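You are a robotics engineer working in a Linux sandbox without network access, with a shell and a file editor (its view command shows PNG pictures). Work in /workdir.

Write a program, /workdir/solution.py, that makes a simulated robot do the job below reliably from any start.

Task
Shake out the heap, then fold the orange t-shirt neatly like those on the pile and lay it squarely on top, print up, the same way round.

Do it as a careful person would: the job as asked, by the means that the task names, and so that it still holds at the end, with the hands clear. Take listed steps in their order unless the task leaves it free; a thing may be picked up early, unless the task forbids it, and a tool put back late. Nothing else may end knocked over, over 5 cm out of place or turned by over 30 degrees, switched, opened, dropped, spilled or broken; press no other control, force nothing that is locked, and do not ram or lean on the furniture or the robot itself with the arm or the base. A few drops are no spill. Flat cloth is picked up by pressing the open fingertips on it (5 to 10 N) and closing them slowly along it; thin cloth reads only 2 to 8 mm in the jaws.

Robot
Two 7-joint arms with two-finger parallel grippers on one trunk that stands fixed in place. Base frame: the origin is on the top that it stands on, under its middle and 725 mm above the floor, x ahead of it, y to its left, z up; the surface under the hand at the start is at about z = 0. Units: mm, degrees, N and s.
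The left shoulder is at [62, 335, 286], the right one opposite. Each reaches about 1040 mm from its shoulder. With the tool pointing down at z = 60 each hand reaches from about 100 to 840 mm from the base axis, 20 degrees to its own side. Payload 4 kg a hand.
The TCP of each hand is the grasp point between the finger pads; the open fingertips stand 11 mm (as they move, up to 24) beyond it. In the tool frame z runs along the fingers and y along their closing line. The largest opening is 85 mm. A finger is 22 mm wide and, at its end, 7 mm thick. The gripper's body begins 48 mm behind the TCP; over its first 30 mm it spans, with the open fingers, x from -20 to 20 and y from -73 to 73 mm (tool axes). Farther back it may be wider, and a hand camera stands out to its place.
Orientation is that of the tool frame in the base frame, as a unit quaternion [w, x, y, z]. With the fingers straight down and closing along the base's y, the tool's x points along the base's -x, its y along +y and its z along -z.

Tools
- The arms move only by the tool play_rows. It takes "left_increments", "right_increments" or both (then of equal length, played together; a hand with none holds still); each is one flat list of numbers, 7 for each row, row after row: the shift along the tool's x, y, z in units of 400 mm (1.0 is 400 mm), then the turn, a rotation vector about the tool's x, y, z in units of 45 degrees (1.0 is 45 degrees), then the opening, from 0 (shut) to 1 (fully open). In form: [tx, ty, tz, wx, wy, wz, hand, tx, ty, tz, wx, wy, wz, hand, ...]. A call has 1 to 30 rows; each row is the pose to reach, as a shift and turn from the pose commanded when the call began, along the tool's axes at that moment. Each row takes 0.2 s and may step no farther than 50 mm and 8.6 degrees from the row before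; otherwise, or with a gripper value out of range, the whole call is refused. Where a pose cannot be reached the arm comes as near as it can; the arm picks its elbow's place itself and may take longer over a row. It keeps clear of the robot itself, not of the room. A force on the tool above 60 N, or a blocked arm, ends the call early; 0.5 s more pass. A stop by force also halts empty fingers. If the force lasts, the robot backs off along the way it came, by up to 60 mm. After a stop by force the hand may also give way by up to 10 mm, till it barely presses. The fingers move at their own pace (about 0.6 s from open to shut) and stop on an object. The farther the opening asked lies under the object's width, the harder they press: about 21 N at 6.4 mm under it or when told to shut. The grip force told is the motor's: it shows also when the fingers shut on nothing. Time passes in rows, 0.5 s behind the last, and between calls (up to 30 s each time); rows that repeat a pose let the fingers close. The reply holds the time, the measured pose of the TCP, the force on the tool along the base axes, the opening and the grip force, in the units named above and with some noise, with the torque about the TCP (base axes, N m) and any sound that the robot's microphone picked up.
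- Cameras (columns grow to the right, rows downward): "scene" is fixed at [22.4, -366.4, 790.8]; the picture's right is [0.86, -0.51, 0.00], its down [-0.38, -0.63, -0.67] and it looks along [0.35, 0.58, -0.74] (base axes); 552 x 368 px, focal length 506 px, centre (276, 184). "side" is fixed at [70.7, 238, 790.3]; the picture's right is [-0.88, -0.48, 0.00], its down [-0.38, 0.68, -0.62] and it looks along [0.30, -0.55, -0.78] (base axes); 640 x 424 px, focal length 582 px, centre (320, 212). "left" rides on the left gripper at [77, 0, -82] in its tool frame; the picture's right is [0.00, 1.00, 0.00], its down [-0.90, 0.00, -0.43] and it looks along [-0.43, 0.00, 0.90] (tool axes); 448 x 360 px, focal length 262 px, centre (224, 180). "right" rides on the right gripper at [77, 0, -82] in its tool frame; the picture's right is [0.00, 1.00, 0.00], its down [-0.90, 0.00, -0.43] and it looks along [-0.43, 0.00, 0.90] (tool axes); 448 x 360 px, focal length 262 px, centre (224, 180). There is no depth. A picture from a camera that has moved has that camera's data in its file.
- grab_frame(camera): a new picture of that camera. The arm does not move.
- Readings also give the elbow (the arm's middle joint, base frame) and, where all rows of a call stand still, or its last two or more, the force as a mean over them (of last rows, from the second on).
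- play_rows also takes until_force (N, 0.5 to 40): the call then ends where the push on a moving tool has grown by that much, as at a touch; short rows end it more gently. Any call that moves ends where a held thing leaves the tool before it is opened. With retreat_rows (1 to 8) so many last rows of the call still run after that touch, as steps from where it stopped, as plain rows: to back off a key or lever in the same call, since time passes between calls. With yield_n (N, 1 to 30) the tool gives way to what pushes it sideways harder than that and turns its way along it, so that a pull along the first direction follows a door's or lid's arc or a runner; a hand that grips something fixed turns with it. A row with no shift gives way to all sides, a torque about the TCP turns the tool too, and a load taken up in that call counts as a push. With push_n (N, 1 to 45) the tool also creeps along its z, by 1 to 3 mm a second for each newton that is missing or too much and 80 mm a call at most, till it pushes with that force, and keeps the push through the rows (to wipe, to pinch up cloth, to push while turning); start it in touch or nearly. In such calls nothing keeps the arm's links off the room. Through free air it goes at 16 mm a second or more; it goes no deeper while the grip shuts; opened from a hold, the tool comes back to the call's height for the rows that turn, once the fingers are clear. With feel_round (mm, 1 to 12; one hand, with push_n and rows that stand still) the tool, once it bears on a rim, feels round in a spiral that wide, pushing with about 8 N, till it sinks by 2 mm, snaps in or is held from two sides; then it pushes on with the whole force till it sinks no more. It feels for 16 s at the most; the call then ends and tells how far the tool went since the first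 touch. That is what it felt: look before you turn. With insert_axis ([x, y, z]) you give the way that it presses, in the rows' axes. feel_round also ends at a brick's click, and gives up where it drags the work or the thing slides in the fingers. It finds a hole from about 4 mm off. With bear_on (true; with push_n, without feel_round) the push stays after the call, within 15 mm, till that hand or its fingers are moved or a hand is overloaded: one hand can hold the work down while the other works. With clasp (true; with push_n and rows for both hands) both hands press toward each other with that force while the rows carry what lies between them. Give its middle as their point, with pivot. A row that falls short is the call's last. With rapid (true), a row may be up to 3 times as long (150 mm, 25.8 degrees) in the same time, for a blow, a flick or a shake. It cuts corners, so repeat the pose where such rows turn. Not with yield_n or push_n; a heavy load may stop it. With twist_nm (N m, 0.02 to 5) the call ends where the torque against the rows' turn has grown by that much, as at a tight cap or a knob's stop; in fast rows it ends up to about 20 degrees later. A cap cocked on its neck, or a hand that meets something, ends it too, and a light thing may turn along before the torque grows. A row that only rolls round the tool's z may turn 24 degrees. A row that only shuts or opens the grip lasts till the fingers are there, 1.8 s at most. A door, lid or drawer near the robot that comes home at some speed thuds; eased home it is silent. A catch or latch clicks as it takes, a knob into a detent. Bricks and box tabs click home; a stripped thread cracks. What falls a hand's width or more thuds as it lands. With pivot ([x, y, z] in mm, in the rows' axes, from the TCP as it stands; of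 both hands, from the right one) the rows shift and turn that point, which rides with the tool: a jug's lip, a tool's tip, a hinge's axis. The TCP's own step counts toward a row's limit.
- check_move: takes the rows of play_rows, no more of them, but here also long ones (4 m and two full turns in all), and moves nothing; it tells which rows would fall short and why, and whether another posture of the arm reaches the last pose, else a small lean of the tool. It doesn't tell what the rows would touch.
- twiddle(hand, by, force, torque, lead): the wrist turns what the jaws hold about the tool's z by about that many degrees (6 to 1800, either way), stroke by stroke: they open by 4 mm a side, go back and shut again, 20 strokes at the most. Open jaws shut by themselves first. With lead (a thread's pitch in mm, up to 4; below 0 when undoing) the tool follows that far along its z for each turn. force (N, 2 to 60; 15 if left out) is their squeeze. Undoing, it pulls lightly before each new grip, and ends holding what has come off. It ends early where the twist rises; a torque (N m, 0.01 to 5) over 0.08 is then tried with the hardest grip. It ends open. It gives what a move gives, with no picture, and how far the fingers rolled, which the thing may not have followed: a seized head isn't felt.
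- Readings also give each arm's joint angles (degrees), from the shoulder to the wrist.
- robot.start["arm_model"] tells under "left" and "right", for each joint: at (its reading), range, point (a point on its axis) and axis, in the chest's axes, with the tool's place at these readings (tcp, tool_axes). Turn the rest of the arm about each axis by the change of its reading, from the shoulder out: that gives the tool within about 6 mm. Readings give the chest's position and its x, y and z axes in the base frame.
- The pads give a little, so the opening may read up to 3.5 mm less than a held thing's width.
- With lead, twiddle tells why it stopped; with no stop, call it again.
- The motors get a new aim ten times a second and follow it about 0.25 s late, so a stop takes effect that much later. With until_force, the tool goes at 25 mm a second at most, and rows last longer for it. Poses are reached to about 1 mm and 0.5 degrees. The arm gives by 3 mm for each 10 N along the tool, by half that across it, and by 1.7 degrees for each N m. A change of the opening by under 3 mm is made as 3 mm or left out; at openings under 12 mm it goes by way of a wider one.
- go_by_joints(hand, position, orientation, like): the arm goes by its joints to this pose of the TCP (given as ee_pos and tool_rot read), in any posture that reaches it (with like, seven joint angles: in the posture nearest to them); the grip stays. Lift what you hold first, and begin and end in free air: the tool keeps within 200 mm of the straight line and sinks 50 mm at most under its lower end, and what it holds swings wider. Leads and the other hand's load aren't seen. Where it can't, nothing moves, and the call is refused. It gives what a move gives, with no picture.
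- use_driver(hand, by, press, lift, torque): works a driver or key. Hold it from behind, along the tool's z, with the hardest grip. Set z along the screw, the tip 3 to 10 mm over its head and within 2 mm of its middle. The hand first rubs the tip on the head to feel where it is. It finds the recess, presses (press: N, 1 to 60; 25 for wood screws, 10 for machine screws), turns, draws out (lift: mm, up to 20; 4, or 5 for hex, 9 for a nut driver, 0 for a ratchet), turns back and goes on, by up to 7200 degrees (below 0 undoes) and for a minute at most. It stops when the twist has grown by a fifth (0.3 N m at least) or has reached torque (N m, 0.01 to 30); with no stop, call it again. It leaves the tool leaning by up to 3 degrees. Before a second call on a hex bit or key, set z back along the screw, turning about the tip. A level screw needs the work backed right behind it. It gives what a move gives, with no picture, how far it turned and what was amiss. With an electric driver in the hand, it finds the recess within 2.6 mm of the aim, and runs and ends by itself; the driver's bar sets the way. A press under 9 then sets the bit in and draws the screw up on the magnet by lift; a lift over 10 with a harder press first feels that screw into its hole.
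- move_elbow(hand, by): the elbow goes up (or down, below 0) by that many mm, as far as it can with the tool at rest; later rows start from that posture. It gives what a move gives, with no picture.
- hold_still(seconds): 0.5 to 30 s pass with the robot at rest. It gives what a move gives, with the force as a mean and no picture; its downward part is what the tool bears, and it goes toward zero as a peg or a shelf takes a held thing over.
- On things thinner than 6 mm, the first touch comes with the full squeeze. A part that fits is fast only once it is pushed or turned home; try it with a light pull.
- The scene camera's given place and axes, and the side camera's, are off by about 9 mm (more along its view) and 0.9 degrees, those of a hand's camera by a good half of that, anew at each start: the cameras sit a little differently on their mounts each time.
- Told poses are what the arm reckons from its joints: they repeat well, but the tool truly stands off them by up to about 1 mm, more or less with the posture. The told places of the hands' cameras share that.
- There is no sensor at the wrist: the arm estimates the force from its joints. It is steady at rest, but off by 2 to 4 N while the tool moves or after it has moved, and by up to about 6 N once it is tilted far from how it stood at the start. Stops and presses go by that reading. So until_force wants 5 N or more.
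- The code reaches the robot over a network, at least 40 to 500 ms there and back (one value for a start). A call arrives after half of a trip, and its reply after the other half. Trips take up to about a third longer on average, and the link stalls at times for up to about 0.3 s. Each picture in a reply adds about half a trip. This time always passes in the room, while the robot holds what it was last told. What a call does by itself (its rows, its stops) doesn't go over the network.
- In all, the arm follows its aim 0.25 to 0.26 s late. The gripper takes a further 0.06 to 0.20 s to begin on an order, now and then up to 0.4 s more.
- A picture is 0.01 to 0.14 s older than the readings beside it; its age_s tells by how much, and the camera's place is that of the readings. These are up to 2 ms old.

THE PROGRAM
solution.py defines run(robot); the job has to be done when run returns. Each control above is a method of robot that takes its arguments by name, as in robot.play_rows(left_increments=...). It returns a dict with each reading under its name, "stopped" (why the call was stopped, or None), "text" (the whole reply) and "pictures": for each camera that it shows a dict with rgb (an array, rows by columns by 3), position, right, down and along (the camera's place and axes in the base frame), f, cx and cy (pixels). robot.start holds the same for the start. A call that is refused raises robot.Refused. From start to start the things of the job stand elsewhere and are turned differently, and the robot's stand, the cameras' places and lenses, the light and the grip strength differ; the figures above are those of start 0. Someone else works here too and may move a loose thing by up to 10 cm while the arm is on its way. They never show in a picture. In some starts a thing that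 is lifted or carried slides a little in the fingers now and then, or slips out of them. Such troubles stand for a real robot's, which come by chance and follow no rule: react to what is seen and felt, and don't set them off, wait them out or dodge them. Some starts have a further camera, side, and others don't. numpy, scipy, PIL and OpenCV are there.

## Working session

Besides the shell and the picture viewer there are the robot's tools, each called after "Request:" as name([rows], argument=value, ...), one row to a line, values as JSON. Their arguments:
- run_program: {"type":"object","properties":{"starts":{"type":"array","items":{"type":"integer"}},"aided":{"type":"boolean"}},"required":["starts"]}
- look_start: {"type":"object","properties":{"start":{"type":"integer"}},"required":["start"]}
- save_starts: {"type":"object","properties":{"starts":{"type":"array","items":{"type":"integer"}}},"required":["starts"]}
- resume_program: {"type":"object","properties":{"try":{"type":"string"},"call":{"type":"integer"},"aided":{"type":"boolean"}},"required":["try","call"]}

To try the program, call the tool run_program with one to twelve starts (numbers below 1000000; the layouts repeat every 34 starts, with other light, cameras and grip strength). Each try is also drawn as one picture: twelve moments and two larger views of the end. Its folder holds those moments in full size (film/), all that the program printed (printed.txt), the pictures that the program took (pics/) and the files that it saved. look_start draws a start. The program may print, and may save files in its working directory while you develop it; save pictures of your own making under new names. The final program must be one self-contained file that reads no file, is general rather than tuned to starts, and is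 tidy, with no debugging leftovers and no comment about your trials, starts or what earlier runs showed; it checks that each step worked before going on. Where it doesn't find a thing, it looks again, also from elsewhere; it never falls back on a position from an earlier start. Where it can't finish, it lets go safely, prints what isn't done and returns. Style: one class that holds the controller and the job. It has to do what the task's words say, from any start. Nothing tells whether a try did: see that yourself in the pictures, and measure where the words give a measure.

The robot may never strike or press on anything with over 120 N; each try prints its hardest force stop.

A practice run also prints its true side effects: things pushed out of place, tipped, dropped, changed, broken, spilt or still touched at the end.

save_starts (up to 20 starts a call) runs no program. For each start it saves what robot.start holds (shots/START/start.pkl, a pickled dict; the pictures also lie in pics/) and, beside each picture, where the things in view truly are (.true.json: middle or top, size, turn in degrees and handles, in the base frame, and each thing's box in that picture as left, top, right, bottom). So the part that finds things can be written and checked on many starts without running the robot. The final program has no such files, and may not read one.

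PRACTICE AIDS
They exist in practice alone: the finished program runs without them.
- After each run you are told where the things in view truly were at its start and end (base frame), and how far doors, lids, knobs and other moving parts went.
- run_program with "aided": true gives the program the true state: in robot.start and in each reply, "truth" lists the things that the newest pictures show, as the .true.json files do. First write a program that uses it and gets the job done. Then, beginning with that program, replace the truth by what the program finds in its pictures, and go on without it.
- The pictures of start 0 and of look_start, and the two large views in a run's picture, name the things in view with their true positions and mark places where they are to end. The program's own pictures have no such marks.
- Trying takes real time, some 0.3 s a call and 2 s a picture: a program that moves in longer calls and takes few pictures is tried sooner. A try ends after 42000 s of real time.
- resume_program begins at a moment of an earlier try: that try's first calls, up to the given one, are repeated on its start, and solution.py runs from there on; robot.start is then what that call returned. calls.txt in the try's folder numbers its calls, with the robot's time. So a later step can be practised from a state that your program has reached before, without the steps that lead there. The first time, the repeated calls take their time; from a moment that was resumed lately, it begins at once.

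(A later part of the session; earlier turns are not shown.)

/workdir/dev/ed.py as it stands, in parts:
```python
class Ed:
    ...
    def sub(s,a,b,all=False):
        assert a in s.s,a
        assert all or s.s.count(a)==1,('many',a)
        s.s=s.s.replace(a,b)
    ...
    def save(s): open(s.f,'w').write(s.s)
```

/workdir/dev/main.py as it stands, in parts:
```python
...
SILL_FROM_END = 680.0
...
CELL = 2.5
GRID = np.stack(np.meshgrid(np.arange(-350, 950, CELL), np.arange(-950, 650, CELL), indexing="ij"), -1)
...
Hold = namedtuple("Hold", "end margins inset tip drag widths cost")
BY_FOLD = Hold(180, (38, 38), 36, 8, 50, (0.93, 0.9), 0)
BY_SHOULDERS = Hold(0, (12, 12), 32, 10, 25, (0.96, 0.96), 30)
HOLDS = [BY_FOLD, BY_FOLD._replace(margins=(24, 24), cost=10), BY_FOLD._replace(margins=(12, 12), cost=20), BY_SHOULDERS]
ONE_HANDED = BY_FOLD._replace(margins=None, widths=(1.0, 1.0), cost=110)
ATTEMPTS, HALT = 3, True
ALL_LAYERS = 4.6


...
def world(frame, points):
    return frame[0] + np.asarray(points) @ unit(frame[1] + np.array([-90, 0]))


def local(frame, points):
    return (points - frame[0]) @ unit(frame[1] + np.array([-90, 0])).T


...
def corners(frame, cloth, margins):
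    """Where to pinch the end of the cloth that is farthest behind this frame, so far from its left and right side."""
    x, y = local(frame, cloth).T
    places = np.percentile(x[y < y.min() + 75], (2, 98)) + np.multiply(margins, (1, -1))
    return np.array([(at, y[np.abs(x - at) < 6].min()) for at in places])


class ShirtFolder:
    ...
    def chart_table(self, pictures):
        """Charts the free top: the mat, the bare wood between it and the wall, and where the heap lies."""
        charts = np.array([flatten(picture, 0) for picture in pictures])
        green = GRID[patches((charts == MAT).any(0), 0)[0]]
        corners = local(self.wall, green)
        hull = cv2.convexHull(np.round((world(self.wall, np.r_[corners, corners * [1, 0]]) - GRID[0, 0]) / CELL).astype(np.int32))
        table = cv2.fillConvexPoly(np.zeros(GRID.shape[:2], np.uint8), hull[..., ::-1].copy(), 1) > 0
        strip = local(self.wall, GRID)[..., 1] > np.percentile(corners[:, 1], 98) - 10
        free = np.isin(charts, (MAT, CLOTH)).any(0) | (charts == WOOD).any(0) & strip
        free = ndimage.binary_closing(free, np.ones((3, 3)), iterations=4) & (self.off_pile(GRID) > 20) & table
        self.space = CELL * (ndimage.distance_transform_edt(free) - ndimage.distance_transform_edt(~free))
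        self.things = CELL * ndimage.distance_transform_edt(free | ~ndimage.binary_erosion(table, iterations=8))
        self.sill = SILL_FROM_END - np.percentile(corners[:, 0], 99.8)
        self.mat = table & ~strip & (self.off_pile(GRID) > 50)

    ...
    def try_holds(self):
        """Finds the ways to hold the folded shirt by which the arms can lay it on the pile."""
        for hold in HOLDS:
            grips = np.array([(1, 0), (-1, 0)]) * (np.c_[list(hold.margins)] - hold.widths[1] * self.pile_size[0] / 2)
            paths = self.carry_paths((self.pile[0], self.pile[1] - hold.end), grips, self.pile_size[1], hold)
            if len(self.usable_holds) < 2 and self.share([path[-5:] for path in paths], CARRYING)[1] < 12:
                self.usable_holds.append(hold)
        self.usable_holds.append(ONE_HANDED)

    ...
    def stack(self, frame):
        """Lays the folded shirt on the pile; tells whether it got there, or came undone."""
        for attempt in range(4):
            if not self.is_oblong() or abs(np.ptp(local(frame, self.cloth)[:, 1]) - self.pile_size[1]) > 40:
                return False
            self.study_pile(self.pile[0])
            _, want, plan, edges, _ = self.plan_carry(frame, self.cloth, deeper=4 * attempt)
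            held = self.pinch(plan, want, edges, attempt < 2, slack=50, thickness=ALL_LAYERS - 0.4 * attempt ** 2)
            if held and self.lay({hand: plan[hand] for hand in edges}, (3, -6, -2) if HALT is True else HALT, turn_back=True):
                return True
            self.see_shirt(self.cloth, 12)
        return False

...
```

```bash
cd /workdir; cat dev/ed.py; cat dev/allmock.sh; cat dev/build.sh; nproc; for d in runs/*; do echo "$d $(ls $d | wc -l) $(stat -c '%w | %y' $d | cut -c12-19,50-58)"; done; ls runs/022 | head -30; grep -rIl "18:09" runs 2>/dev/null | head
```

```text
class Ed:
    def __init__(s,f='/workdir/dev/main.py'): s.f=f; s.s=open(f).read()
    def sub(s,a,b,all=False):
        assert a in s.s,a
        assert all or s.s.count(a)==1,('many',a)
        s.s=s.s.replace(a,b)
    def block(s,start,end,new):
        i=s.s.index(start); j=s.s.index(end,i); s.s=s.s[:i]+new+s.s[j:]
    def save(s): open(s.f,'w').write(s.s)
#!/bin/bash
# runs the mock on the given layouts (default all), two at a time
mkdir -p /tmp/m; L=${@:-$(seq 0 33)}
echo $L | tr ' ' '\n' | OMP_NUM_THREADS=1 OPENBLAS_NUM_THREADS=1 xargs -P2 -I{} sh -c 'python3 /workdir/dev/mock2.py {} > /tmp/m/{}.log 2>&1'
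for s in $L; do echo -n "$s: "; grep -E "choose_place|pinch|why|Not done|Error|route|False, " /tmp/m/$s.log | sed -E "s/^\[[^]]*\] //; s/pinch \(True, 'want', ([0-9]+).*/w\1/; s/choose_place \((.*), 'n', .*/(\1)/; s/'//g; s/, /,/g; s/route \((.*)\)/R\1/" | tr '\n' ' '; tail -1 /tmp/m/$s.log | cut -c1-12; done
#!/bin/bash
cd /workdir; cat dev/main.py dev/wrap.py dev/variants.py > solution.py
2
runs/002_start1 1 14:02:4914:02:50.
runs/004_start4 6 14:19:2614:31:49.
runs/005_start13 6 14:33:5414:35:38.
runs/005_start4 6 14:33:5614:35:20.
runs/005_start6 6 14:33:5614:35:18.
runs/006_start1 6 14:41:0315:01:03.
runs/006_start13 6 14:41:0814:52:45.
runs/006_start15 6 14:41:0814:58:38.
runs/006_start17 6 14:41:0814:52:41.
runs/006_start22 6 14:41:3714:54:31.
runs/006_start3 6 14:41:4315:02:09.
runs/006_start4 6 14:41:0914:58:00.
runs/006_start6 6 14:41:0714:52:45.
runs/007_start106 6 18:17:0118:41:36.
runs/007_start108 5 18:17:3418:17:46.
runs/007_start119 6 18:17:3219:01:22.
runs/007_start17 6 18:17:3218:49:22.
runs/007_start38 6 18:17:0119:01:46.
runs/007_start4 6 18:17:0218:38:46.
runs/007_start40 6 18:17:3419:02:07.
runs/007_start51 6 18:17:3519:04:48.
runs/007_start6 6 18:17:0118:57:09.
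runs/007_start72 6 18:17:0219:04:36.
runs/007_start74 6 18:17:3418:48:12.
runs/007_start85 6 18:17:0119:05:17.
runs/008_start0 9 22:04:5922:07:08.
runs/008_start10 9 22:04:5922:07:12.
runs/008_start14 9 22:04:1222:06:16.
runs/008_start19 9 22:04:1322:07:01.
runs/008_start21 9 22:04:5822:08:20.
runs/008_start23 9 22:04:1122:07:39.
runs/008_start3 9 22:04:1322:06:23.
runs/008_start32 9 22:04:1222:06:29.
runs/008_start5 9 22:04:1122:06:36.
runs/008_start7 9 22:04:5922:07:12.
runs/008_start8 9 22:05:0122:06:51.
runs/008_start9 7 22:05:0022:06:29.
runs/009_start0 15 22:40:2623:47:29.
runs/009_start10 18 22:40:2423:54:23.
runs/009_start14 15 22:40:2523:49:40.
runs/009_start19 16 22:40:2500:01:44.
runs/009_start21 16 22:39:2023:42:02.
runs/009_start3 15 22:39:2123:55:20.
runs/009_start32 17 22:39:2100:12:36.
runs/009_start4 18 22:39:2123:53:10.
runs/009_start5 17 22:40:2623:51:11.
runs/009_start6 14 22:40:3123:50:40.
runs/009_start8 15 22:39:2223:56:24.
runs/009_start9 16 22:39:2100:01:45.
runs/010_start9 5 00:21:4600:23:21.
runs/011_start9 6 00:24:0800:25:20.
runs/012_start10 33 01:04:5902:43:40.
runs/012_start12 27 01:04:5702:44:21.
runs/012_start17 25 01:04:2502:37:17.
runs/012_start26 21 01:04:2402:26:34.
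runs/012_start27 27 01:04:2602:34:31.
runs/012_start30 25 01:04:5802:31:37.
runs/012_start31 27 01:04:2502:43:45.
runs/012_start33 27 01:05:0102:34:00.
runs/012_start4 25 01:05:0002:26:28.
runs/012_start6 21 01:04:2502:28:34.
runs/012_start8 15 01:04:2501:58:13.
runs/012_start9 23 01:04:5802:43:31.
runs/013_start10 26 03:07:4904:24:02.
runs/013_start12 28 03:07:5004:27:28.
runs/013_start13 26 03:08:3504:27:40.
runs/013_start17 30 03:07:5005:00:59.
runs/013_start26 24 03:08:3304:24:04.
runs/013_start27 22 03:07:5004:16:11.
runs/013_start30 26 03:07:4904:22:42.
runs/013_start31 24 03:08:3704:24:27.
runs/013_start33 30 03:08:3205:06:48.
runs/013_start4 22 03:07:5204:16:48.
runs/013_start6 22 03:08:3604:21:10.
runs/013_start8 26 03:08:3904:04:48.
runs/014_start31 23 06:00:3307:09:54.
runs/015_start11 22 07:28:3809:11:34.
runs/015_start12 22 07:28:3909:06:27.
runs/015_start16 22 07:30:1309:09:03.
runs/015_start18 22 07:28:4009:02:45.
runs/015_start2 24 07:30:2209:17:16.
runs/015_start20 22 07:30:0709:16:57.
runs/015_start24 24 07:30:2709:11:51.
runs/015_start25 24 07:30:1709:20:18.
runs/015_start28 22 07:30:0909:13:14.
runs/015_start29 22 07:28:4009:15:25.
runs/015_start33 22 07:28:3809:07:17.
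runs/015_start8 22 07:28:4009:05:15.
runs/016_start136 24 14:33:2415:54:00.
runs/016_start137 22 14:33:2415:53:15.
runs/016_start138 14 14:33:2115:06:38.
runs/016_start139 10 14:34:1914:36:24.
runs/016_start141 22 14:33:2415:49:03.
runs/016_start143 22 14:34:1315:52:34.
runs/016_start151 22 14:34:2215:43:05.
runs/016_start157 34 14:33:2417:45:49.
runs/016_start158 22 14:34:1915:48:18.
runs/016_start159 24 14:33:2416:27:37.
runs/016_start161 9 14:34:2714:37:14.
runs/016_start168 22 14:34:2816:00:56.
runs/019_start170 22 19:22:0321:03:07.
runs/019_start171 22 19:22:0221:01:11.
runs/019_start172 28 19:22:4920:58:20.
runs/019_start173 22 19:22:0320:59:52.
runs/019_start174 9 19:22:5219:25:58.
runs/019_start176 22 19:22:4920:56:19.
runs/019_start181 30 19:22:0321:33:02.
runs/019_start182 24 19:22:0221:02:42.
runs/019_start183 26 19:22:4921:10:19.
runs/019_start185 22 19:22:5120:57:34.
runs/019_start195 22 19:22:0320:54:18.
runs/019_start202 9 19:22:5119:26:03.
runs/020_start207 22 22:17:2223:53:37.
runs/020_start208 22 22:17:2123:59:23.
runs/020_start213 38 22:17:2101:45:45.
runs/020_start214 22 22:17:2100:01:18.
runs/020_start215 22 22:17:5023:54:52.
runs/020_start218 42 22:17:4602:14:13.
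runs/020_start221 24 22:17:4800:24:50.
runs/020_start223 22 22:17:2000:01:42.
runs/020_start226 24 22:17:4523:55:06.
runs/020_start231 24 22:17:4700:25:04.
runs/020_start234 42 22:17:2101:38:03.
runs/020_start235 22 22:17:5023:59:12.
runs/021_start239 20 02:41:4504:07:30.
runs/021_start249 25 02:41:5204:34:57.
runs/021_start250 37 02:40:1804:36:47.
runs/021_start254 24 02:40:1504:46:26.
runs/021_start256 24 02:40:2104:37:11.
runs/021_start258 24 02:40:1304:42:14.
runs/021_start260 25 02:40:1804:48:08.
runs/021_start262 24 02:40:1504:31:58.
runs/021_start266 37 02:41:5904:42:18.
runs/021_start267 28 02:42:0605:13:16.
runs/021_start268 24 02:41:5104:34:17.
runs/021_start271 24 02:41:5304:44:11.
runs/022_start273 23 05:30:5407:52:09.
runs/022_start284 25 05:29:5308:10:51.
runs/022_start285 23 05:30:5307:47:51.
runs/022_start288 25 05:29:5307:51:50.
runs/022_start290 23 05:31:0308:24:41.
runs/022_start292 23 05:30:5307:49:32.
runs/022_start296 23 05:29:5107:58:07.
runs/022_start298 23 05:29:5108:03:36.
runs/022_start300 23 05:29:5208:03:00.
runs/022_start302 23 05:31:0108:03:00.
runs/022_start303 23 05:30:5407:49:45.
runs/022_start305 23 05:29:5208:06:06.ls: cannot access 'runs/022': No such file or directory
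```

```bash
cd /workdir; cat dev/variants.py; cat dev/wrap.py | head -80; ls -la --time-style=full-iso runs | head -60
```

```text
def extra(job, say, spy, truth, R, T):
    if hasattr(type(job.robot), 'mock'):
        from why import why
        p = job.pinch
        def pinch(plan, want, *a, **k):
            if want > 6: say('why', why(job, plan))
            return p(plan, want, *a, **k)
        job.pinch = pinch
if os.environ.get('V'): VARIANTS['all'] = eval('dict(' + os.environ['V'] + ')')
def V(m, **k):
    hold = {a: k.pop(a) for a in list(k) if a in Hold._fields}
    k['HOLDS'] = [BY_FOLD._replace(margins=(m, m), **hold), BY_FOLD._replace(margins=(12, 12), cost=25, **hold)]; k['ATTEMPTS'] = 1
    return k
extra0 = extra
def extra(job, say, spy, truth, R, T):
    extra0(job, say, spy, truth, R, T)
    def study(r):
        say('T', T())
    pic = job.picture
    def picture(hand):
        p = pic(hand); job.last = p; return p
    job.picture = picture
    neat = job.lies_neatly
    def after():
        r = neat(); seen = printed_patch(job.last, job.pile_height + 15, job.pile[0])
        if not hasattr(type(job.robot), 'mock'): pickle.dump((job.last, job.pile, truth), open('end0.pkl', 'wb'))
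        say('shot', seen and (R(local(job.pile, seen[0]).min(0)), R(local(job.pile, seen[0]).max(0)), R(local(job.pile, seen[1]).mean(0))))
        return r
    job.lies_neatly = after
VARIANTS.update({284: V(40), 288: V(40), 290: V(40, inset=42, tip=4), 300: V(40, HALT=(3, -2)), 285: V(40), 303: V(48), 292: V(26), 296: V(26, inset=42, tip=4), 302: V(26), 273: V(26), 305: V(12, inset=40), 298: V(12, inset=40, tip=4)})


# ======== DEV
import re, os, time, traceback, sys, pickle
STATE = 'opening wall space mat sill things clutter pile pile_size pile_top pile_height pile_print cloth print_up squint'.split()
VARIANTS = {}; RESUME = None
def run(robot):
    mock = hasattr(type(robot), 'mock')
    st = robot.mock if mock else int((re.findall(r'start(\d+)', os.getcwd()) or [0])[0])
    out = sys.stdout if mock else open('log.txt', 'w'); t0 = time.time()
    globals().update(VARIANTS.get(st, {})); globals().update(VARIANTS.get('all', {}))
    resumed = not mock and robot.start['time'] > 1
    if resumed: robot.start.setdefault('arm_model', pickle.load(open(f'/workdir/shots/{st}/start.pkl', 'rb'))['arm_model'])
    job = ShirtFolder(robot); truth = {}; calls = []
    class Spy:
        Refused = robot.Refused
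        def __getattr__(self, name):
            def call(**k):
                r = getattr(robot, name)(**k); calls.append((name, k, {a: b for a, b in r.items() if a not in ('pictures', 'arm_model')})); return r
            return call
    if not mock: job.robot = Spy()
    def say(*a): print(f"[{time.time()-t0:4.0f} {job.now['time']:5.1f}]", *a, file=out, flush=True)
    say(st, {k: (v[0] if k == "HOLDS" else v[2] if k == "CARRYING" else v) for k, v in VARIANTS.get(st, {}).items()})
    def R(x):
        if isinstance(x, dict): return {k: R(v) for k, v in x.items()}
        if isinstance(x, (tuple, list)): return [R(v) for v in x]
        if isinstance(x, np.ndarray): return np.round(x).astype(int).tolist() if x.size < 12 else '..'
        return round(float(x)) if isinstance(x, (float, np.floating)) else x
    def spy(name, show):
        f = getattr(job, name)
        def g(*a, **k):
            r = f(*a, **k); s = show(r, *a, **k)
            if s is not None: say(name, s)
            return r
        setattr(job, name, g)
    grab = robot.grab_frame; shots = []; squints = []
    def picture(hand):
        r = grab(camera=hand); shots.append(hand)
        for t in r.get('truth') or []:
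            if t['name'] == 'orange t-shirt' or t['name'].startswith('folded') and t['centre'][2] > 28: truth[t['name'][0]] = t
        p = r['pictures'][hand]; squints.append(job.squint[hand].tolist())
        return job.corrected(hand, p) if not mock else dict(p, cx=p['cx'] + job.squint[hand][0], cy=p['cy'] + job.squint[hand][1])
    job.picture = picture
    W = lambda: [job.now[h + '_grip_width'] for h in HANDS]
    def T():
        t = truth.get('o'); return '' if t is None else f"T own{R([c[:2] for c in t['own_corners']])} neck{R(t['neck'])} open{t['lies_open']} top{t['top_z']}"
    def note(r, rows, **k):
        l = [x[:150] for x in job.now['text'].split('\n') if 'stopped' in x or 'reach' in x or 'leant' in x or 'sound' in x.lower() or 'thud' in x]
        return l or None
    spy('play', note)
    spy('swing', lambda r, h, q: (h, r, R(np.abs(job.joints(h) - q).max())))
    spy('route', lambda r, e, d: None if len(r) < 3 and job.route_margin(r) > 16 else ([''.join(h[0] for h in l) for l in r], R(job.route_margin(r))))
    route = job.route
    def guarded(ends, d):
        try: return route(ends, d)
        except RuntimeError:
            say('STUCK', [(h, R(job.joints(h)), R(q), R(job.ease(h, job.joints(h))[0]), R(job.ease(h, q)[0])) for h, q in ends.items()])
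            pickle.dump(({k: v for k, v in job.now.items() if k != 'pictures'}, ends, job.arm, {k: v for k, v in vars(job).items() if k in STATE}), open(f'stuck{st}.pkl', 'wb')); raise
    job.route = guarded
    spy('study_pile', lambda r, n: (R(job.pile), R(job.pile_size), R(job.pile_height), 'T', 'f' in truth and (truth['f']['centre'], truth['f']['yaw'] + 90)))
    spy('survey', lambda r: ('wall', R(job.wall[0] @ unit(job.wall[1])), R(job.wall[1])))
    spy('choose_place', lambda r, hd, o, c: (R(world(r, o.mean(0))), R(r[1]), 'room', R(lookup(job.space, world(r, o)).min()), R(list(c(r))), 'n', 0))
    def tilt(p, e): return f'l{p[4:6] @ e:.0f}p{abs(p[4:6] @ left_of(e)):.0f}'
    def shut():
        c = [c for c in calls[-2:] if 'push_n' in c[1]]
        return [(c[0][2][h + '_grip_width'], round(c[0][2][h + '_ee_pos'][2])) for h in HANDS] if c else None
    spy('pinch', lambda r, plan, want, edges, *a, **k: (r, 'want', R(want), shut(), {h[0]: (R(e[0]), tilt(plan[h][2], e[1]), R(norm(plan[h][-3, 4:6]))) for h, e in edges.items()}, len(calls)))
    spy('try_holds', lambda r: [h[:2] for h in job.usable_holds])
    spy('feel_pile', lambda r: R(job.pile_height))
    spy('nip_deeper', lambda r, plan, edges, flip: (list(edges), r, W()))
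    spy('plan_carry', lambda r, f, c, rough=False, **k: None if rough else (R(r[1]), r[-1].end, r[-1].margins, 'size', R(np.ptp(local(f, c), axis=0))))
    spy('lies_neatly', lambda r: r)
    spy('take_back', lambda r, p: '')
    spy('calibrate', lambda r, h, m: (h, np.round(job.squint[h], 1).tolist()))
    spy('collar_shows', lambda r, *a: None if r else 'no')
    spy('edge_is_there', lambda r, *a: None if r else a[0] + ' NO')
    spy('shake', lambda r, h: (W(), 'span', R(norm(job.pose('left')[:3] - job.pose('right')[:3]))))
    spy('lay', lambda r, *a, **k: None if r else 'LOST')
    def seen(r, *a):
        np.save(f'cloth{len(shots)}.npy', job.cloth.astype('f4')) if not mock else None
total 600
drwxr-xr-x 150 agent agent 4096 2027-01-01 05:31:03.444599393 +0000 .
drwxr-xr-x   7 agent agent 4096 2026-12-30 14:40:22.192436574 +0000 ..
drwxr-xr-x   3 agent agent 4096 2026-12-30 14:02:50.470538649 +0000 002_start1
drwxr-xr-x   4 agent agent 4096 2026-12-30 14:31:49.798602220 +0000 004_start4
drwxr-xr-x   4 agent agent 4096 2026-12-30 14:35:38.434610576 +0000 005_start13
drwxr-xr-x   4 agent agent 4096 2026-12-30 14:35:20.942609937 +0000 005_start4
drwxr-xr-x   4 agent agent 4096 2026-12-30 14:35:18.842609860 +0000 005_start6
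drwxr-xr-x   4 agent agent 4096 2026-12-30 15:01:03.210666306 +0000 006_start1
drwxr-xr-x   4 agent agent 4096 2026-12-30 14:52:45.298648108 +0000 006_start13
drwxr-xr-x   4 agent agent 4096 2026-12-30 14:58:38.850661030 +0000 006_start15
drwxr-xr-x   4 agent agent 4096 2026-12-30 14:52:41.974647986 +0000 006_start17
drwxr-xr-x   4 agent agent 4096 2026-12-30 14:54:31.442651987 +0000 006_start22
drwxr-xr-x   4 agent agent 4096 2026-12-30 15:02:09.390668725 +0000 006_start3
drwxr-xr-x   4 agent agent 4096 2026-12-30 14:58:00.118659614 +0000 006_start4
drwxr-xr-x   4 agent agent 4096 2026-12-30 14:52:45.906648130 +0000 006_start6
drwxr-xr-x   4 agent agent 4096 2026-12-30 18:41:36.239149962 +0000 007_start106
drwxr-xr-x   4 agent agent 4096 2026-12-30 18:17:46.811097718 +0000 007_start108
drwxr-xr-x   4 agent agent 4096 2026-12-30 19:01:22.363193314 +0000 007_start119
drwxr-xr-x   4 agent agent 4096 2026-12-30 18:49:22.435167001 +0000 007_start17
drwxr-xr-x   4 agent agent 4096 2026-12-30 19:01:46.507194197 +0000 007_start38
drwxr-xr-x   4 agent agent 4096 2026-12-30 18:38:46.279143750 +0000 007_start4
drwxr-xr-x   4 agent agent 4096 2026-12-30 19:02:07.531194965 +0000 007_start40
drwxr-xr-x   4 agent agent 4096 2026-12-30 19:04:48.727200857 +0000 007_start51
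drwxr-xr-x   4 agent agent 4096 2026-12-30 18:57:09.495184072 +0000 007_start6
drwxr-xr-x   4 agent agent 4096 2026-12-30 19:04:36.711200417 +0000 007_start72
drwxr-xr-x   4 agent agent 4096 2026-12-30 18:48:12.031164428 +0000 007_start74
drwxr-xr-x   4 agent agent 4096 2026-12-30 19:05:17.911201923 +0000 007_start85
drwxr-xr-x   4 agent agent 4096 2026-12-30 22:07:08.119600683 +0000 008_start0
drwxr-xr-x   4 agent agent 4096 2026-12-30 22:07:12.255600834 +0000 008_start10
drwxr-xr-x   4 agent agent 4096 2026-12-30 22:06:16.519598797 +0000 008_start14
drwxr-xr-x   4 agent agent 4096 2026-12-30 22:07:01.231600431 +0000 008_start19
drwxr-xr-x   4 agent agent 4096 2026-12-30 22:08:20.991603346 +0000 008_start21
drwxr-xr-x   4 agent agent 4096 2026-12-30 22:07:39.815601841 +0000 008_start23
drwxr-xr-x   4 agent agent 4096 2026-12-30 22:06:23.899599066 +0000 008_start3
drwxr-xr-x   4 agent agent 4096 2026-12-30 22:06:29.355599266 +0000 008_start32
drwxr-xr-x   4 agent agent 4096 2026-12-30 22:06:36.635599532 +0000 008_start5
drwxr-xr-x   4 agent agent 4096 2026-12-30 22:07:12.411600839 +0000 008_start7
drwxr-xr-x   4 agent agent 4096 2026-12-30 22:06:51.716046404 +0000 008_start8
drwxr-xr-x   4 agent agent 4096 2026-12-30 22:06:29.807599282 +0000 008_start9
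drwxr-xr-x   4 agent agent 4096 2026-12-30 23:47:29.603820763 +0000 009_start0
drwxr-xr-x   4 agent agent 4096 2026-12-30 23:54:23.063835875 +0000 009_start10
drwxr-xr-x   4 agent agent 4096 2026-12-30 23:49:40.475825546 +0000 009_start14
drwxr-xr-x   4 agent agent 4096 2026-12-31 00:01:44.539852010 +0000 009_start19
drwxr-xr-x   4 agent agent 4096 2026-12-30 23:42:02.527808809 +0000 009_start21
drwxr-xr-x   4 agent agent 4096 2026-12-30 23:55:20.555837976 +0000 009_start3
drwxr-xr-x   4 agent agent 4096 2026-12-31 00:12:36.631875844 +0000 009_start32
drwxr-xr-x   4 agent agent 4096 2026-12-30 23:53:10.503833223 +0000 009_start4
drwxr-xr-x   4 agent agent 4096 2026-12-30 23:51:11.207828862 +0000 009_start5
drwxr-xr-x   4 agent agent 4096 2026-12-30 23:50:40.883827754 +0000 009_start6
drwxr-xr-x   4 agent agent 4096 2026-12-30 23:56:24.203840302 +0000 009_start8
drwxr-xr-x   4 agent agent 4096 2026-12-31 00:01:45.935852061 +0000 009_start9
drwxr-xr-x   3 agent agent 4096 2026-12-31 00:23:21.743899422 +0000 010_start9
drwxr-xr-x   4 agent agent 4096 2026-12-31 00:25:20.519903763 +0000 011_start9
drwxr-xr-x   4 agent agent 4096 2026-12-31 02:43:40.396207117 +0000 012_start10
drwxr-xr-x   4 agent agent 4096 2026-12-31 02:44:21.432208617 +0000 012_start12
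drwxr-xr-x   4 agent agent 4096 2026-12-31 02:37:17.900193137 +0000 012_start17
drwxr-xr-x   4 agent agent 4096 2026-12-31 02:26:34.776169631 +0000 012_start26
drwxr-xr-x   4 agent agent 4096 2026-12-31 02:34:31.220187045 +0000 012_start27
drwxr-xr-x   4 agent agent 4096 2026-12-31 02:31:37.796180707 +0000 012_start30
```

```bash
cd /workdir; cp solution.py dev/solution_022_devbuild.py; python3 - <<'E'
import sys; sys.path.insert(0,'dev')
from ed import Ed
e=Ed()
e.sub('BY_FOLD = Hold(180, (38, 38), 36, 8, 50, (0.93, 0.9), 0)','BY_FOLD = Hold(180, (26, 26), 36, 8, 50, (0.93, 0.9), 0)')
e.sub('HOLDS = [BY_FOLD, BY_FOLD._replace(margins=(24, 24), cost=10), BY_FOLD._replace(margins=(12, 12), cost=20), BY_SHOULDERS]',
      'HOLDS = [BY_FOLD, BY_FOLD._replace(margins=(12, 12), cost=25), BY_SHOULDERS]')
e.sub('''ATTEMPTS, HALT = 3, True
ALL_LAYERS = 4.6
''','''# The least that the jaws read with all layers of the folded shirt between them.
ALL_LAYERS = 4.6
ATTEMPTS = 3
''')
e.sub('(3, -6, -2) if HALT is True else HALT','(3, -6, -2)')
e.sub('''        corners = local(self.wall, green)
        hull = cv2.convexHull(np.round((world(self.wall, np.r_[corners, corners * [1, 0]]) - GRID[0, 0]) / CELL).astype(np.int32))
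        table = cv2.fillConvexPoly(np.zeros(GRID.shape[:2], np.uint8), hull[..., ::-1].copy(), 1) > 0
        strip = local(self.wall, GRID)[..., 1] > np.percentile(corners[:, 1], 98) - 10
''','''        mat = local(self.wall, green)
        rim = cv2.convexHull(np.round((world(self.wall, np.r_[mat, mat * [1, 0]]) - GRID[0, 0]) / CELL).astype(np.int32))
        table = cv2.fillConvexPoly(np.zeros(GRID.shape[:2], np.uint8), rim[..., ::-1].copy(), 1) > 0
        strip = local(self.wall, GRID)[..., 1] > np.percentile(mat[:, 1], 98) - 10
''')
e.sub('self.sill = SILL_FROM_END - np.percentile(corners[:, 0], 99.8)','self.sill = SILL_FROM_END - np.percentile(mat[:, 0], 99.8)')
e.sub('"""Finds the ways to hold the folded shirt by which the arms can lay it on the pile."""','"""Finds the two best holds by which the arms can lay the folded shirt on the pile; one hand is the last resort."""')
e.save()
E
diff dev/main_022.py dev/main.py; cp dev/main.py solution.py; python3 -m py_compile solution.py && echo ok; python3 -m pyflakes solution.py 2>&1 | head; grep -n "print(\|open(\|import\|#" solution.py; cat dev/mock2.py | head -120
```

```text
63c63
< BY_FOLD = Hold(180, (38, 38), 36, 8, 50, (0.93, 0.9), 0)
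---
> BY_FOLD = Hold(180, (26, 26), 36, 8, 50, (0.93, 0.9), 0)
65c65
< HOLDS = [BY_FOLD, BY_FOLD._replace(margins=(24, 24), cost=10), BY_FOLD._replace(margins=(12, 12), cost=20), BY_SHOULDERS]
---
> HOLDS = [BY_FOLD, BY_FOLD._replace(margins=(12, 12), cost=25), BY_SHOULDERS]
67c67
< ATTEMPTS, HALT = 3, True
---
> # The least that the jaws read with all layers of the folded shirt between them.
68a69
> ATTEMPTS = 3
761,764c762,765
<         corners = local(self.wall, green)
<         hull = cv2.convexHull(np.round((world(self.wall, np.r_[corners, corners * [1, 0]]) - GRID[0, 0]) / CELL).astype(np.int32))
<         table = cv2.fillConvexPoly(np.zeros(GRID.shape[:2], np.uint8), hull[..., ::-1].copy(), 1) > 0
<         strip = local(self.wall, GRID)[..., 1] > np.percentile(corners[:, 1], 98) - 10
---
>         mat = local(self.wall, green)
>         rim = cv2.convexHull(np.round((world(self.wall, np.r_[mat, mat * [1, 0]]) - GRID[0, 0]) / CELL).astype(np.int32))
>         table = cv2.fillConvexPoly(np.zeros(GRID.shape[:2], np.uint8), rim[..., ::-1].copy(), 1) > 0
>         strip = local(self.wall, GRID)[..., 1] > np.percentile(mat[:, 1], 98) - 10
769c770
<         self.sill = SILL_FROM_END - np.percentile(corners[:, 0], 99.8)
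---
>         self.sill = SILL_FROM_END - np.percentile(mat[:, 0], 99.8)
945c946
<         """Finds the ways to hold the folded shirt by which the arms can lay it on the pile."""
---
>         """Finds the two best holds by which the arms can lay the folded shirt on the pile; one hand is the last resort."""
1268c1269
<             if held and self.lay({hand: plan[hand] for hand in edges}, (3, -6, -2) if HALT is True else HALT, turn_back=True):
---
>             if held and self.lay({hand: plan[hand] for hand in edges}, (3, -6, -2), turn_back=True):
ok
python3.13: No module named pyflakes
8:from collections import namedtuple
9:from itertools import permutations, product
11:import cv2
12:import numpy as np
13:from scipy import ndimage
14:from scipy.spatial.transform import Rotation
22:# Balls (x, y, z, radius) that cover the hand, in the tool frame; RADII adds those of the arm.
39:# The outline of half a t-shirt, in widths and lengths of the folded one.
42:# How a hand may stand during a gesture: least, most and best value and the cost of a degree off it, for
43:# the half turn of the hand, its yaw, and its pitch and lean at the pinch, aloft and at the release.
59:# A way to hold the folded shirt: at which end (0 is the collar's, 180 the fold's), how far from its sides (None is
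60:# one hand in the middle), how deep and how far tipped the pinch is, how far the free end is dragged on the pile,
61:# the shares of the pile's width to fold the hem and the shoulders to, and what choosing it costs.
67:# The least that the jaws read with all layers of the folded shirt between them.
195:        # Where sunlight saturates the red channel, only the other two tell the cloth from wood.
256:    # In sunlight the cloth and the board under it come to look alike, but the board stays the paler.
299:    # ---- readings
322:    # ---- the model of the arms
405:        # The elbow's place is the less certain, the farther it has swung out and the straighter the wrist is.
409:    # ---- planning
544:    # ---- moving
619:    # ---- seeing
672:                # So near to the wall, an arm can't swing past it.
853:    # ---- the paths of the fingertips
928:    # ---- where to fold
1041:    # ---- handling the cloth
1132:    # ---- the job
1323:            print("Not done: the shirt isn't neatly on the pile, because", trouble)
# kinematic mock with drawn pictures and a toy shirt
import sys,os,pickle,json,glob,importlib.util; sys.path.insert(0,'/workdir/dev')
from mock import *
from main import GRID,CELL,world,local,PATTERN,unit as U,bearing,norm
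def load(path):
    sp=importlib.util.spec_from_file_location('sol',path); m=importlib.util.module_from_spec(sp); sp.loader.exec_module(m); return m
PILES={21:((-20,-600),0),23:((-60,-500),0)}
if os.path.exists('/workdir/dev/piles.json'): PILES.update({int(k):v for k,v in json.load(open('/workdir/dev/piles.json')).items()})
def DUSTER(s):
    d=[x for x in s.start['truth'] if 'duster' in x['name']]
    if not d: return None
    c=np.array(d[0]['corners'])[:,:2]; r=np.array([[542.6,-365.8],[619.2,-267.1],[512.1,-119.],[449.1,-143.2]])
    F=lambda q:(q.mean(0),bearing(np.linalg.svd(q-q.mean(0))[2][0]*np.sign(np.linalg.svd(q-q.mean(0))[2][0][1])))
    return world(F(c),local(F(r),np.array([(560,-340),(622,-290),(627,-252),(572,-175),(517,-135),(485,-137),(487,-260),(537,-340)],float)))
class Mock2(Mock):
    mock=0
    def __init__(s,st):
        super().__init__(st); s.a,s.n,s.tt,s.wd,s.re=table(st); T=s.start['truth']
        p=[x for x in T if x['name'].startswith('folded') and x['centre'][2]>28]
        s.pile=(np.array(p[0]['centre'][:2]),p[0]['yaw']+90) if p else (np.array(PILES[st%34][0],float),PILES[st%34][1])
        h=[x for x in T if x['name'].startswith('orange')][0]; c=np.array(h['centre'][:2]); ax=bearing(np.array(h['own_corners'][2][:2])-c)
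        s.shirt=[world((c,ax),[(0,132),(30,110),(85,30),(80,-50),(25,-95),(5,-120),(-20,-90),(-85,-40),(-80,40),(-25,105)])]; s.duster=DUSTER(s); s.book=None; s.stage=0; s.held={}; s.z=8
    def tips(s): 
        out={}
        for h in HANDS: p,R,_,_=s.arm[h].fk(s.q[h]); out[h]=p+24*R[:,2]
        return out
    def play_rows(s,**k):
        if k.get('until_force')==6:
            n=[a for a in k if "increments" in a][0]; k[n]=k[n][:7*18]; r=super().play_rows(**k); r['stopped']='touch'; return r
        before=s.tips(); w0=dict(s.w); r=super().play_rows(**k); now=s.tips()
        if len(s.held)==2 and now['left'][2]>300: s.high=(now['left']+now['right'])[:2]/2
        for h in HANDS:
            if w0[h]>1 and s.w[h]<1: s.held[h]=now[h][:2]
        if s.held and all(s.w[h]>1 for h in s.held):
            rel={h:before[h][:2] for h in s.held}; s.stage+=1; box=lambda x0,x1,y0,y1:[(x0,y0),(x1,y0),(x1,y1),(x0,y1)]
            if s.stage<=2:
                hd=bearing(rel['left']-rel['right'])+90; mid=(rel['left']+rel['right'])/2
                if (U(hd)@(s.high-mid)>0)!=(s.stage==2): hd+=180
                if s.stage==1: s.f=(mid-U(hd)*345,hd); s.shirt=[world(s.f,box(-160,160,80,350)),world(s.f,[(-230,345),(230,345),(160,290),(-160,290)])]; s.book=world(s.f,box(-55,55,300,345))
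                else: s.f=(mid-U(hd)*26,hd); H=np.r_[PATTERN[:-1]*[189,229],[(30,420),(0,418)]]; s.shirt=[world(s.f,np.r_[H,H[::-1]*[-1,1]])]; s.book=None
            elif s.stage<=4:
                P=local(s.f,s.shirt[0]); side=np.sign(local(s.f,next(iter(s.held.values())))[0]); P[:,0]=side*np.minimum(side*P[:,0],95); s.shirt=[world(s.f,P)]
            elif s.stage==5: P=local(s.f,s.shirt[0]); P[:,1]=np.maximum(P[:,1],200) if local(s.f,next(iter(s.held.values())))[1]<200 else np.minimum(P[:,1],200); s.shirt=[world(s.f,P)]; s.z=18
            else: s.shirt=[]
            s.held={}
        return r
    def grab_frame(s,camera):
        p,R,_,_=s.arm[camera].fk(s.q[camera]); pic=dict(position=p+R@[77,0,-82],right=R@[0,1,0],down=R@[-.903,0,-.43],along=R@[-.43,0,.903],f=262,cx=224,cy=180)
        im=np.full((360,448,3),(215,212,210),np.uint8)
        u,v=np.meshgrid((np.arange(448)-223.5)/262,(np.arange(360)-179.5)/262); ray=pic['along']+u[...,None]*pic['right']+v[...,None]*pic['down']; ok=ray[...,2]<-.02; ray=ray[...,:2]/np.minimum(ray[...,2:],-.02); XY={}
        def poly(P,z,col):
            if z not in XY: XY[z]=(pic['position'][:2]+ray*(z-pic['position'][2])).astype('f4')
            o=P.min(0)-4; m=np.zeros(((P.max(0)-o+4)/2).astype(int)[::-1],'u1'); cv2.fillPoly(m,[np.round((P-o)*4).astype(np.int32)],1,shift=3)
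            im[(cv2.remap(m,((XY[z]-o)/2).astype('f4'),None,cv2.INTER_NEAREST)>0)&ok]=col
        TB=lambda d0,d1,v0,v1:np.array([s.n*(s.wd-d)+s.tt*(s.re+v) for d,v in ((d0,v0),(d0,v1),(d1,v1),(d1,v0))]); box=lambda x0,x1,y0,y1:[(x0,y0),(x1,y0),(x1,y1),(x0,y1)]
        poly(TB(0,800,0,1600),0,(190,155,105)); poly(TB(200,790,10,1590),0,(95,125,100)); s.duster is None or poly(s.duster,10,(190,190,200))
        for c,r in (((60,330),55),((60,-330),55),((-15,0),60)): poly(np.array(c)+r*U(np.arange(0,360,30)),0,(220,220,220))
        poly(world(s.pile,box(-110,110,-130,140)),6,(190,155,105))
        for P in s.shirt: poly(P,s.z,(215,120,55))
        if s.book is not None: poly(s.book,s.z,(240,240,240))
        poly(world(s.pile,box(-89,89,-108,108)),48,(215,120,55)); poly(world(s.pile,box(-55,55,-58,8)),48,(240,240,240))
        F=np.array([(0,300),(85,240),(105,215),(135,215),(135,270),(90,330),(90,360),(0,360)]); cv2.fillPoly(im,[F],(50,50,50)); cv2.fillPoly(im,[F*[-1,1]+[448,0]],(50,50,50))
        pic['rgb']=im; pic['cx']+=(4 if camera=='left' else -2); pic['cy']+=(-3 if camera=='left' else 5); r=s.reply(); r['pictures']={camera:pic}; return r
if __name__=='__main__':
    os.makedirs('/tmp/m',exist_ok=True); os.chdir('/tmp/m')
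    for st in map(int,sys.argv[1:]): load('/workdir/solution.py').run(Mock2(st))
```

Request:
look_start(start=307)

```text
time: 0.0
left_ee_pos: [535.4, -92.5, 272.6]
left_tool_rot: [0.0, 0.0, 1.0, 0.0]
left_wrist_force: [0.0, 0.0, 0.0]
left_torque: [0.0, 0.0, 0.0]
left_grip_width: 85.3
left_finger_force: 0.0
left_joint angles: [42.7, 50.1, 4.2, 35.1, -3.2, 95.0, 139.7]
left_elbow: [301.1, 115.2, 556.1]
right_ee_pos: [435.8, -503.4, 275.9]
right_tool_rot: [0.0, -0.001, 1.0, 0.0]
right_wrist_force: [0.0, 0.0, 0.0]
right_torque: [0.0, 0.0, 0.0]
right_grip_width: 85.3
right_finger_force: 0.1
right_joint angles: [4.5, 18.2, 39.9, 94.3, -12.2, 71.9, -142.2]
right_elbow: [195.1, -326.0, 683.8]
chest position: [0.1, 0.0, 285.8]
chest axes: [[1.0, 0.0004, 0.0], [-0.0004, 1.0, 0.0], [0.0, 0.0, 1.0]]
pictures: runs/023_start307/pics/000_scene.png, runs/023_start307/pics/000_right.png, runs/023_start307/pics/000_left.png, runs/023_start307/pics/000_side.png
```

```bash
cd /workdir; cp solution.py dev/final_a.py; time (for s in 2 3 5 8 11 13; do echo $s; done | OMP_NUM_THREADS=1 OPENBLAS_NUM_THREADS=1 timeout 560 xargs -P2 -I{} sh -c 'python3 /workdir/dev/mock2.py {} > /tmp/m/c{}.log 2>&1; echo "{} rc $? $(tail -2 /tmp/m/c{}.log | cut -c1-200)"'); cat dev/piles.json
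```

```text
2 rc 0 Not done: the shirt isn't neatly on the pile, because the shirt isn't to be seen
5 rc 0 
8 rc 0 
3 rc 0 
11 rc 0 
13 rc 0 
{"23":[[-75,-529],1],"21":[[-87,-649],16]}
real	8m30.513s
user	16m0.295s
sys	0m0.781s
```

```bash
cd /workdir; cp dev/variants0.py dev/variants.py; dev/build.sh; timeout 500 dev/allmock.sh 2 0; cp dev/final_a.py solution.py; cut -c1-230 /tmp/m/2.log | tail -40
```

```text
2: ([245,-9],174,room,-2,[1,2,2,2,0]) ([325,15],150,room,50,[2,0]) w2 R[l,r,r],28 w0 w0 w0 w0 R[l,l,r],25 R[l,r,l],24 w1 R[l,l,r],36 [ 121 294.3]
0: ([261,-41],294,room,15,[1,1,7,0,0]) ([340,30],225,room,47,[0,0]) w0 w0 R[r,l,r],16 ([280,-30],180,room,45,[1,1]) w0 ([258,49],148,room,10,[0,1]) R[r,l,r],20 w0 R[r,l,lr],22 ([252,42],148,room,8,[1,2]) R[r,l,r],22 w0 ([287,6],50,room,11,[0,7]) w0 Not done: the shirt isnt neatly on the pile,because the shirt isnt to be seen [ 396 322.8]
[ 105 150.0] find_hem [[[508, -38], 174], 163]
[ 105 150.0] align [[[509, -39], 173.7], 431]
[ 105 150.0] lies_flat True
[ 110 150.0] plan_carry (4, 180, (26, 26), 'size', [179, 226])
[ 112 155.5] swing ('left', True, 0)
[ 112 158.5] swing ('right', True, 0)
[ 112 164.7] pinch (True, 'want', 0, None, {'r': ([469, -198], 'l-3p0', 25), 'l': ([163, -230], 'l-3p15', 15)}, 0)
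[ 112 175.2] swing ('left', True, 0)
[ 112 178.2] swing ('right', True, 0)
[ 112 178.2] see_shirt #24 c0 area 114 print False 
[ 112 178.2] fold_side True
[ 114 181.2] swing ('right', True, 0)
[ 114 188.1] swing ('left', True, 0)
[ 114 191.1] swing ('right', True, 0)
[ 114 196.4] pinch (True, 'want', 0, None, {'r': ([506, 125], 'l-1p16', 31), 'l': ([215, 222], 'l-3p15', 28)}, 0)
[ 114 206.9] swing ('left', True, 0)
[ 114 209.9] swing ('right', True, 0)
[ 114 209.9] see_shirt #28 c0 area 81 print False 
[ 114 209.9] fold_side True
[ 114 209.9] align [[[509, -38], 173.8], 432]
[ 116 209.9] deepen 
[ 116 220.7] swing ('left', True, 0)
[ 116 223.7] swing ('right', True, 0)
[ 116 229.0] pinch (True, 'want', 0, None, {'r': ([503, -122], 'l0p3', 4), 'l': ([518, 45], 'l-6p5', 0)}, 0)
[ 116 234.8] route (['l', 'l', 'r'], 25)
[ 116 244.5] swing ('right', True, 0)
[ 116 244.5] see_shirt #32 c0 area 43 print False 
[ 116 244.5] route (['l', 'r', 'l'], 24)
[ 116 253.7] swing ('left', True, 0)
[ 116 256.7] swing ('right', True, 0)
[ 116 256.7] study_pile ([[341, -412], 48], [191, 232], 49, 'T', False)
[ 121 256.7] plan_carry (1, 180, (26, 26), 'size', [196, 238])
[ 121 262.6] swing ('left', True, 0)
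[ 121 265.6] swing ('right', True, 0)
[ 121 270.9] pinch (True, 'want', 1, None, {'r': ([304, -83], 'l-8p17', 21), 'l': ([318, 51], 'l-8p3', 18)}, 0)
[ 121 281.2] route (['l', 'l', 'r'], 36)
[ 121 291.3] swing ('left', True, 0)
[ 121 294.3] swing ('right', True, 0)
[ 121 294.3] lies_neatly True
[ 121 294.3] end  None
```

```bash
cd /workdir; cmp solution.py dev/final_a.py && cmp solution.py dev/main.py && echo same; wc -l solution.py
```

```text
same
1330 solution.py
```

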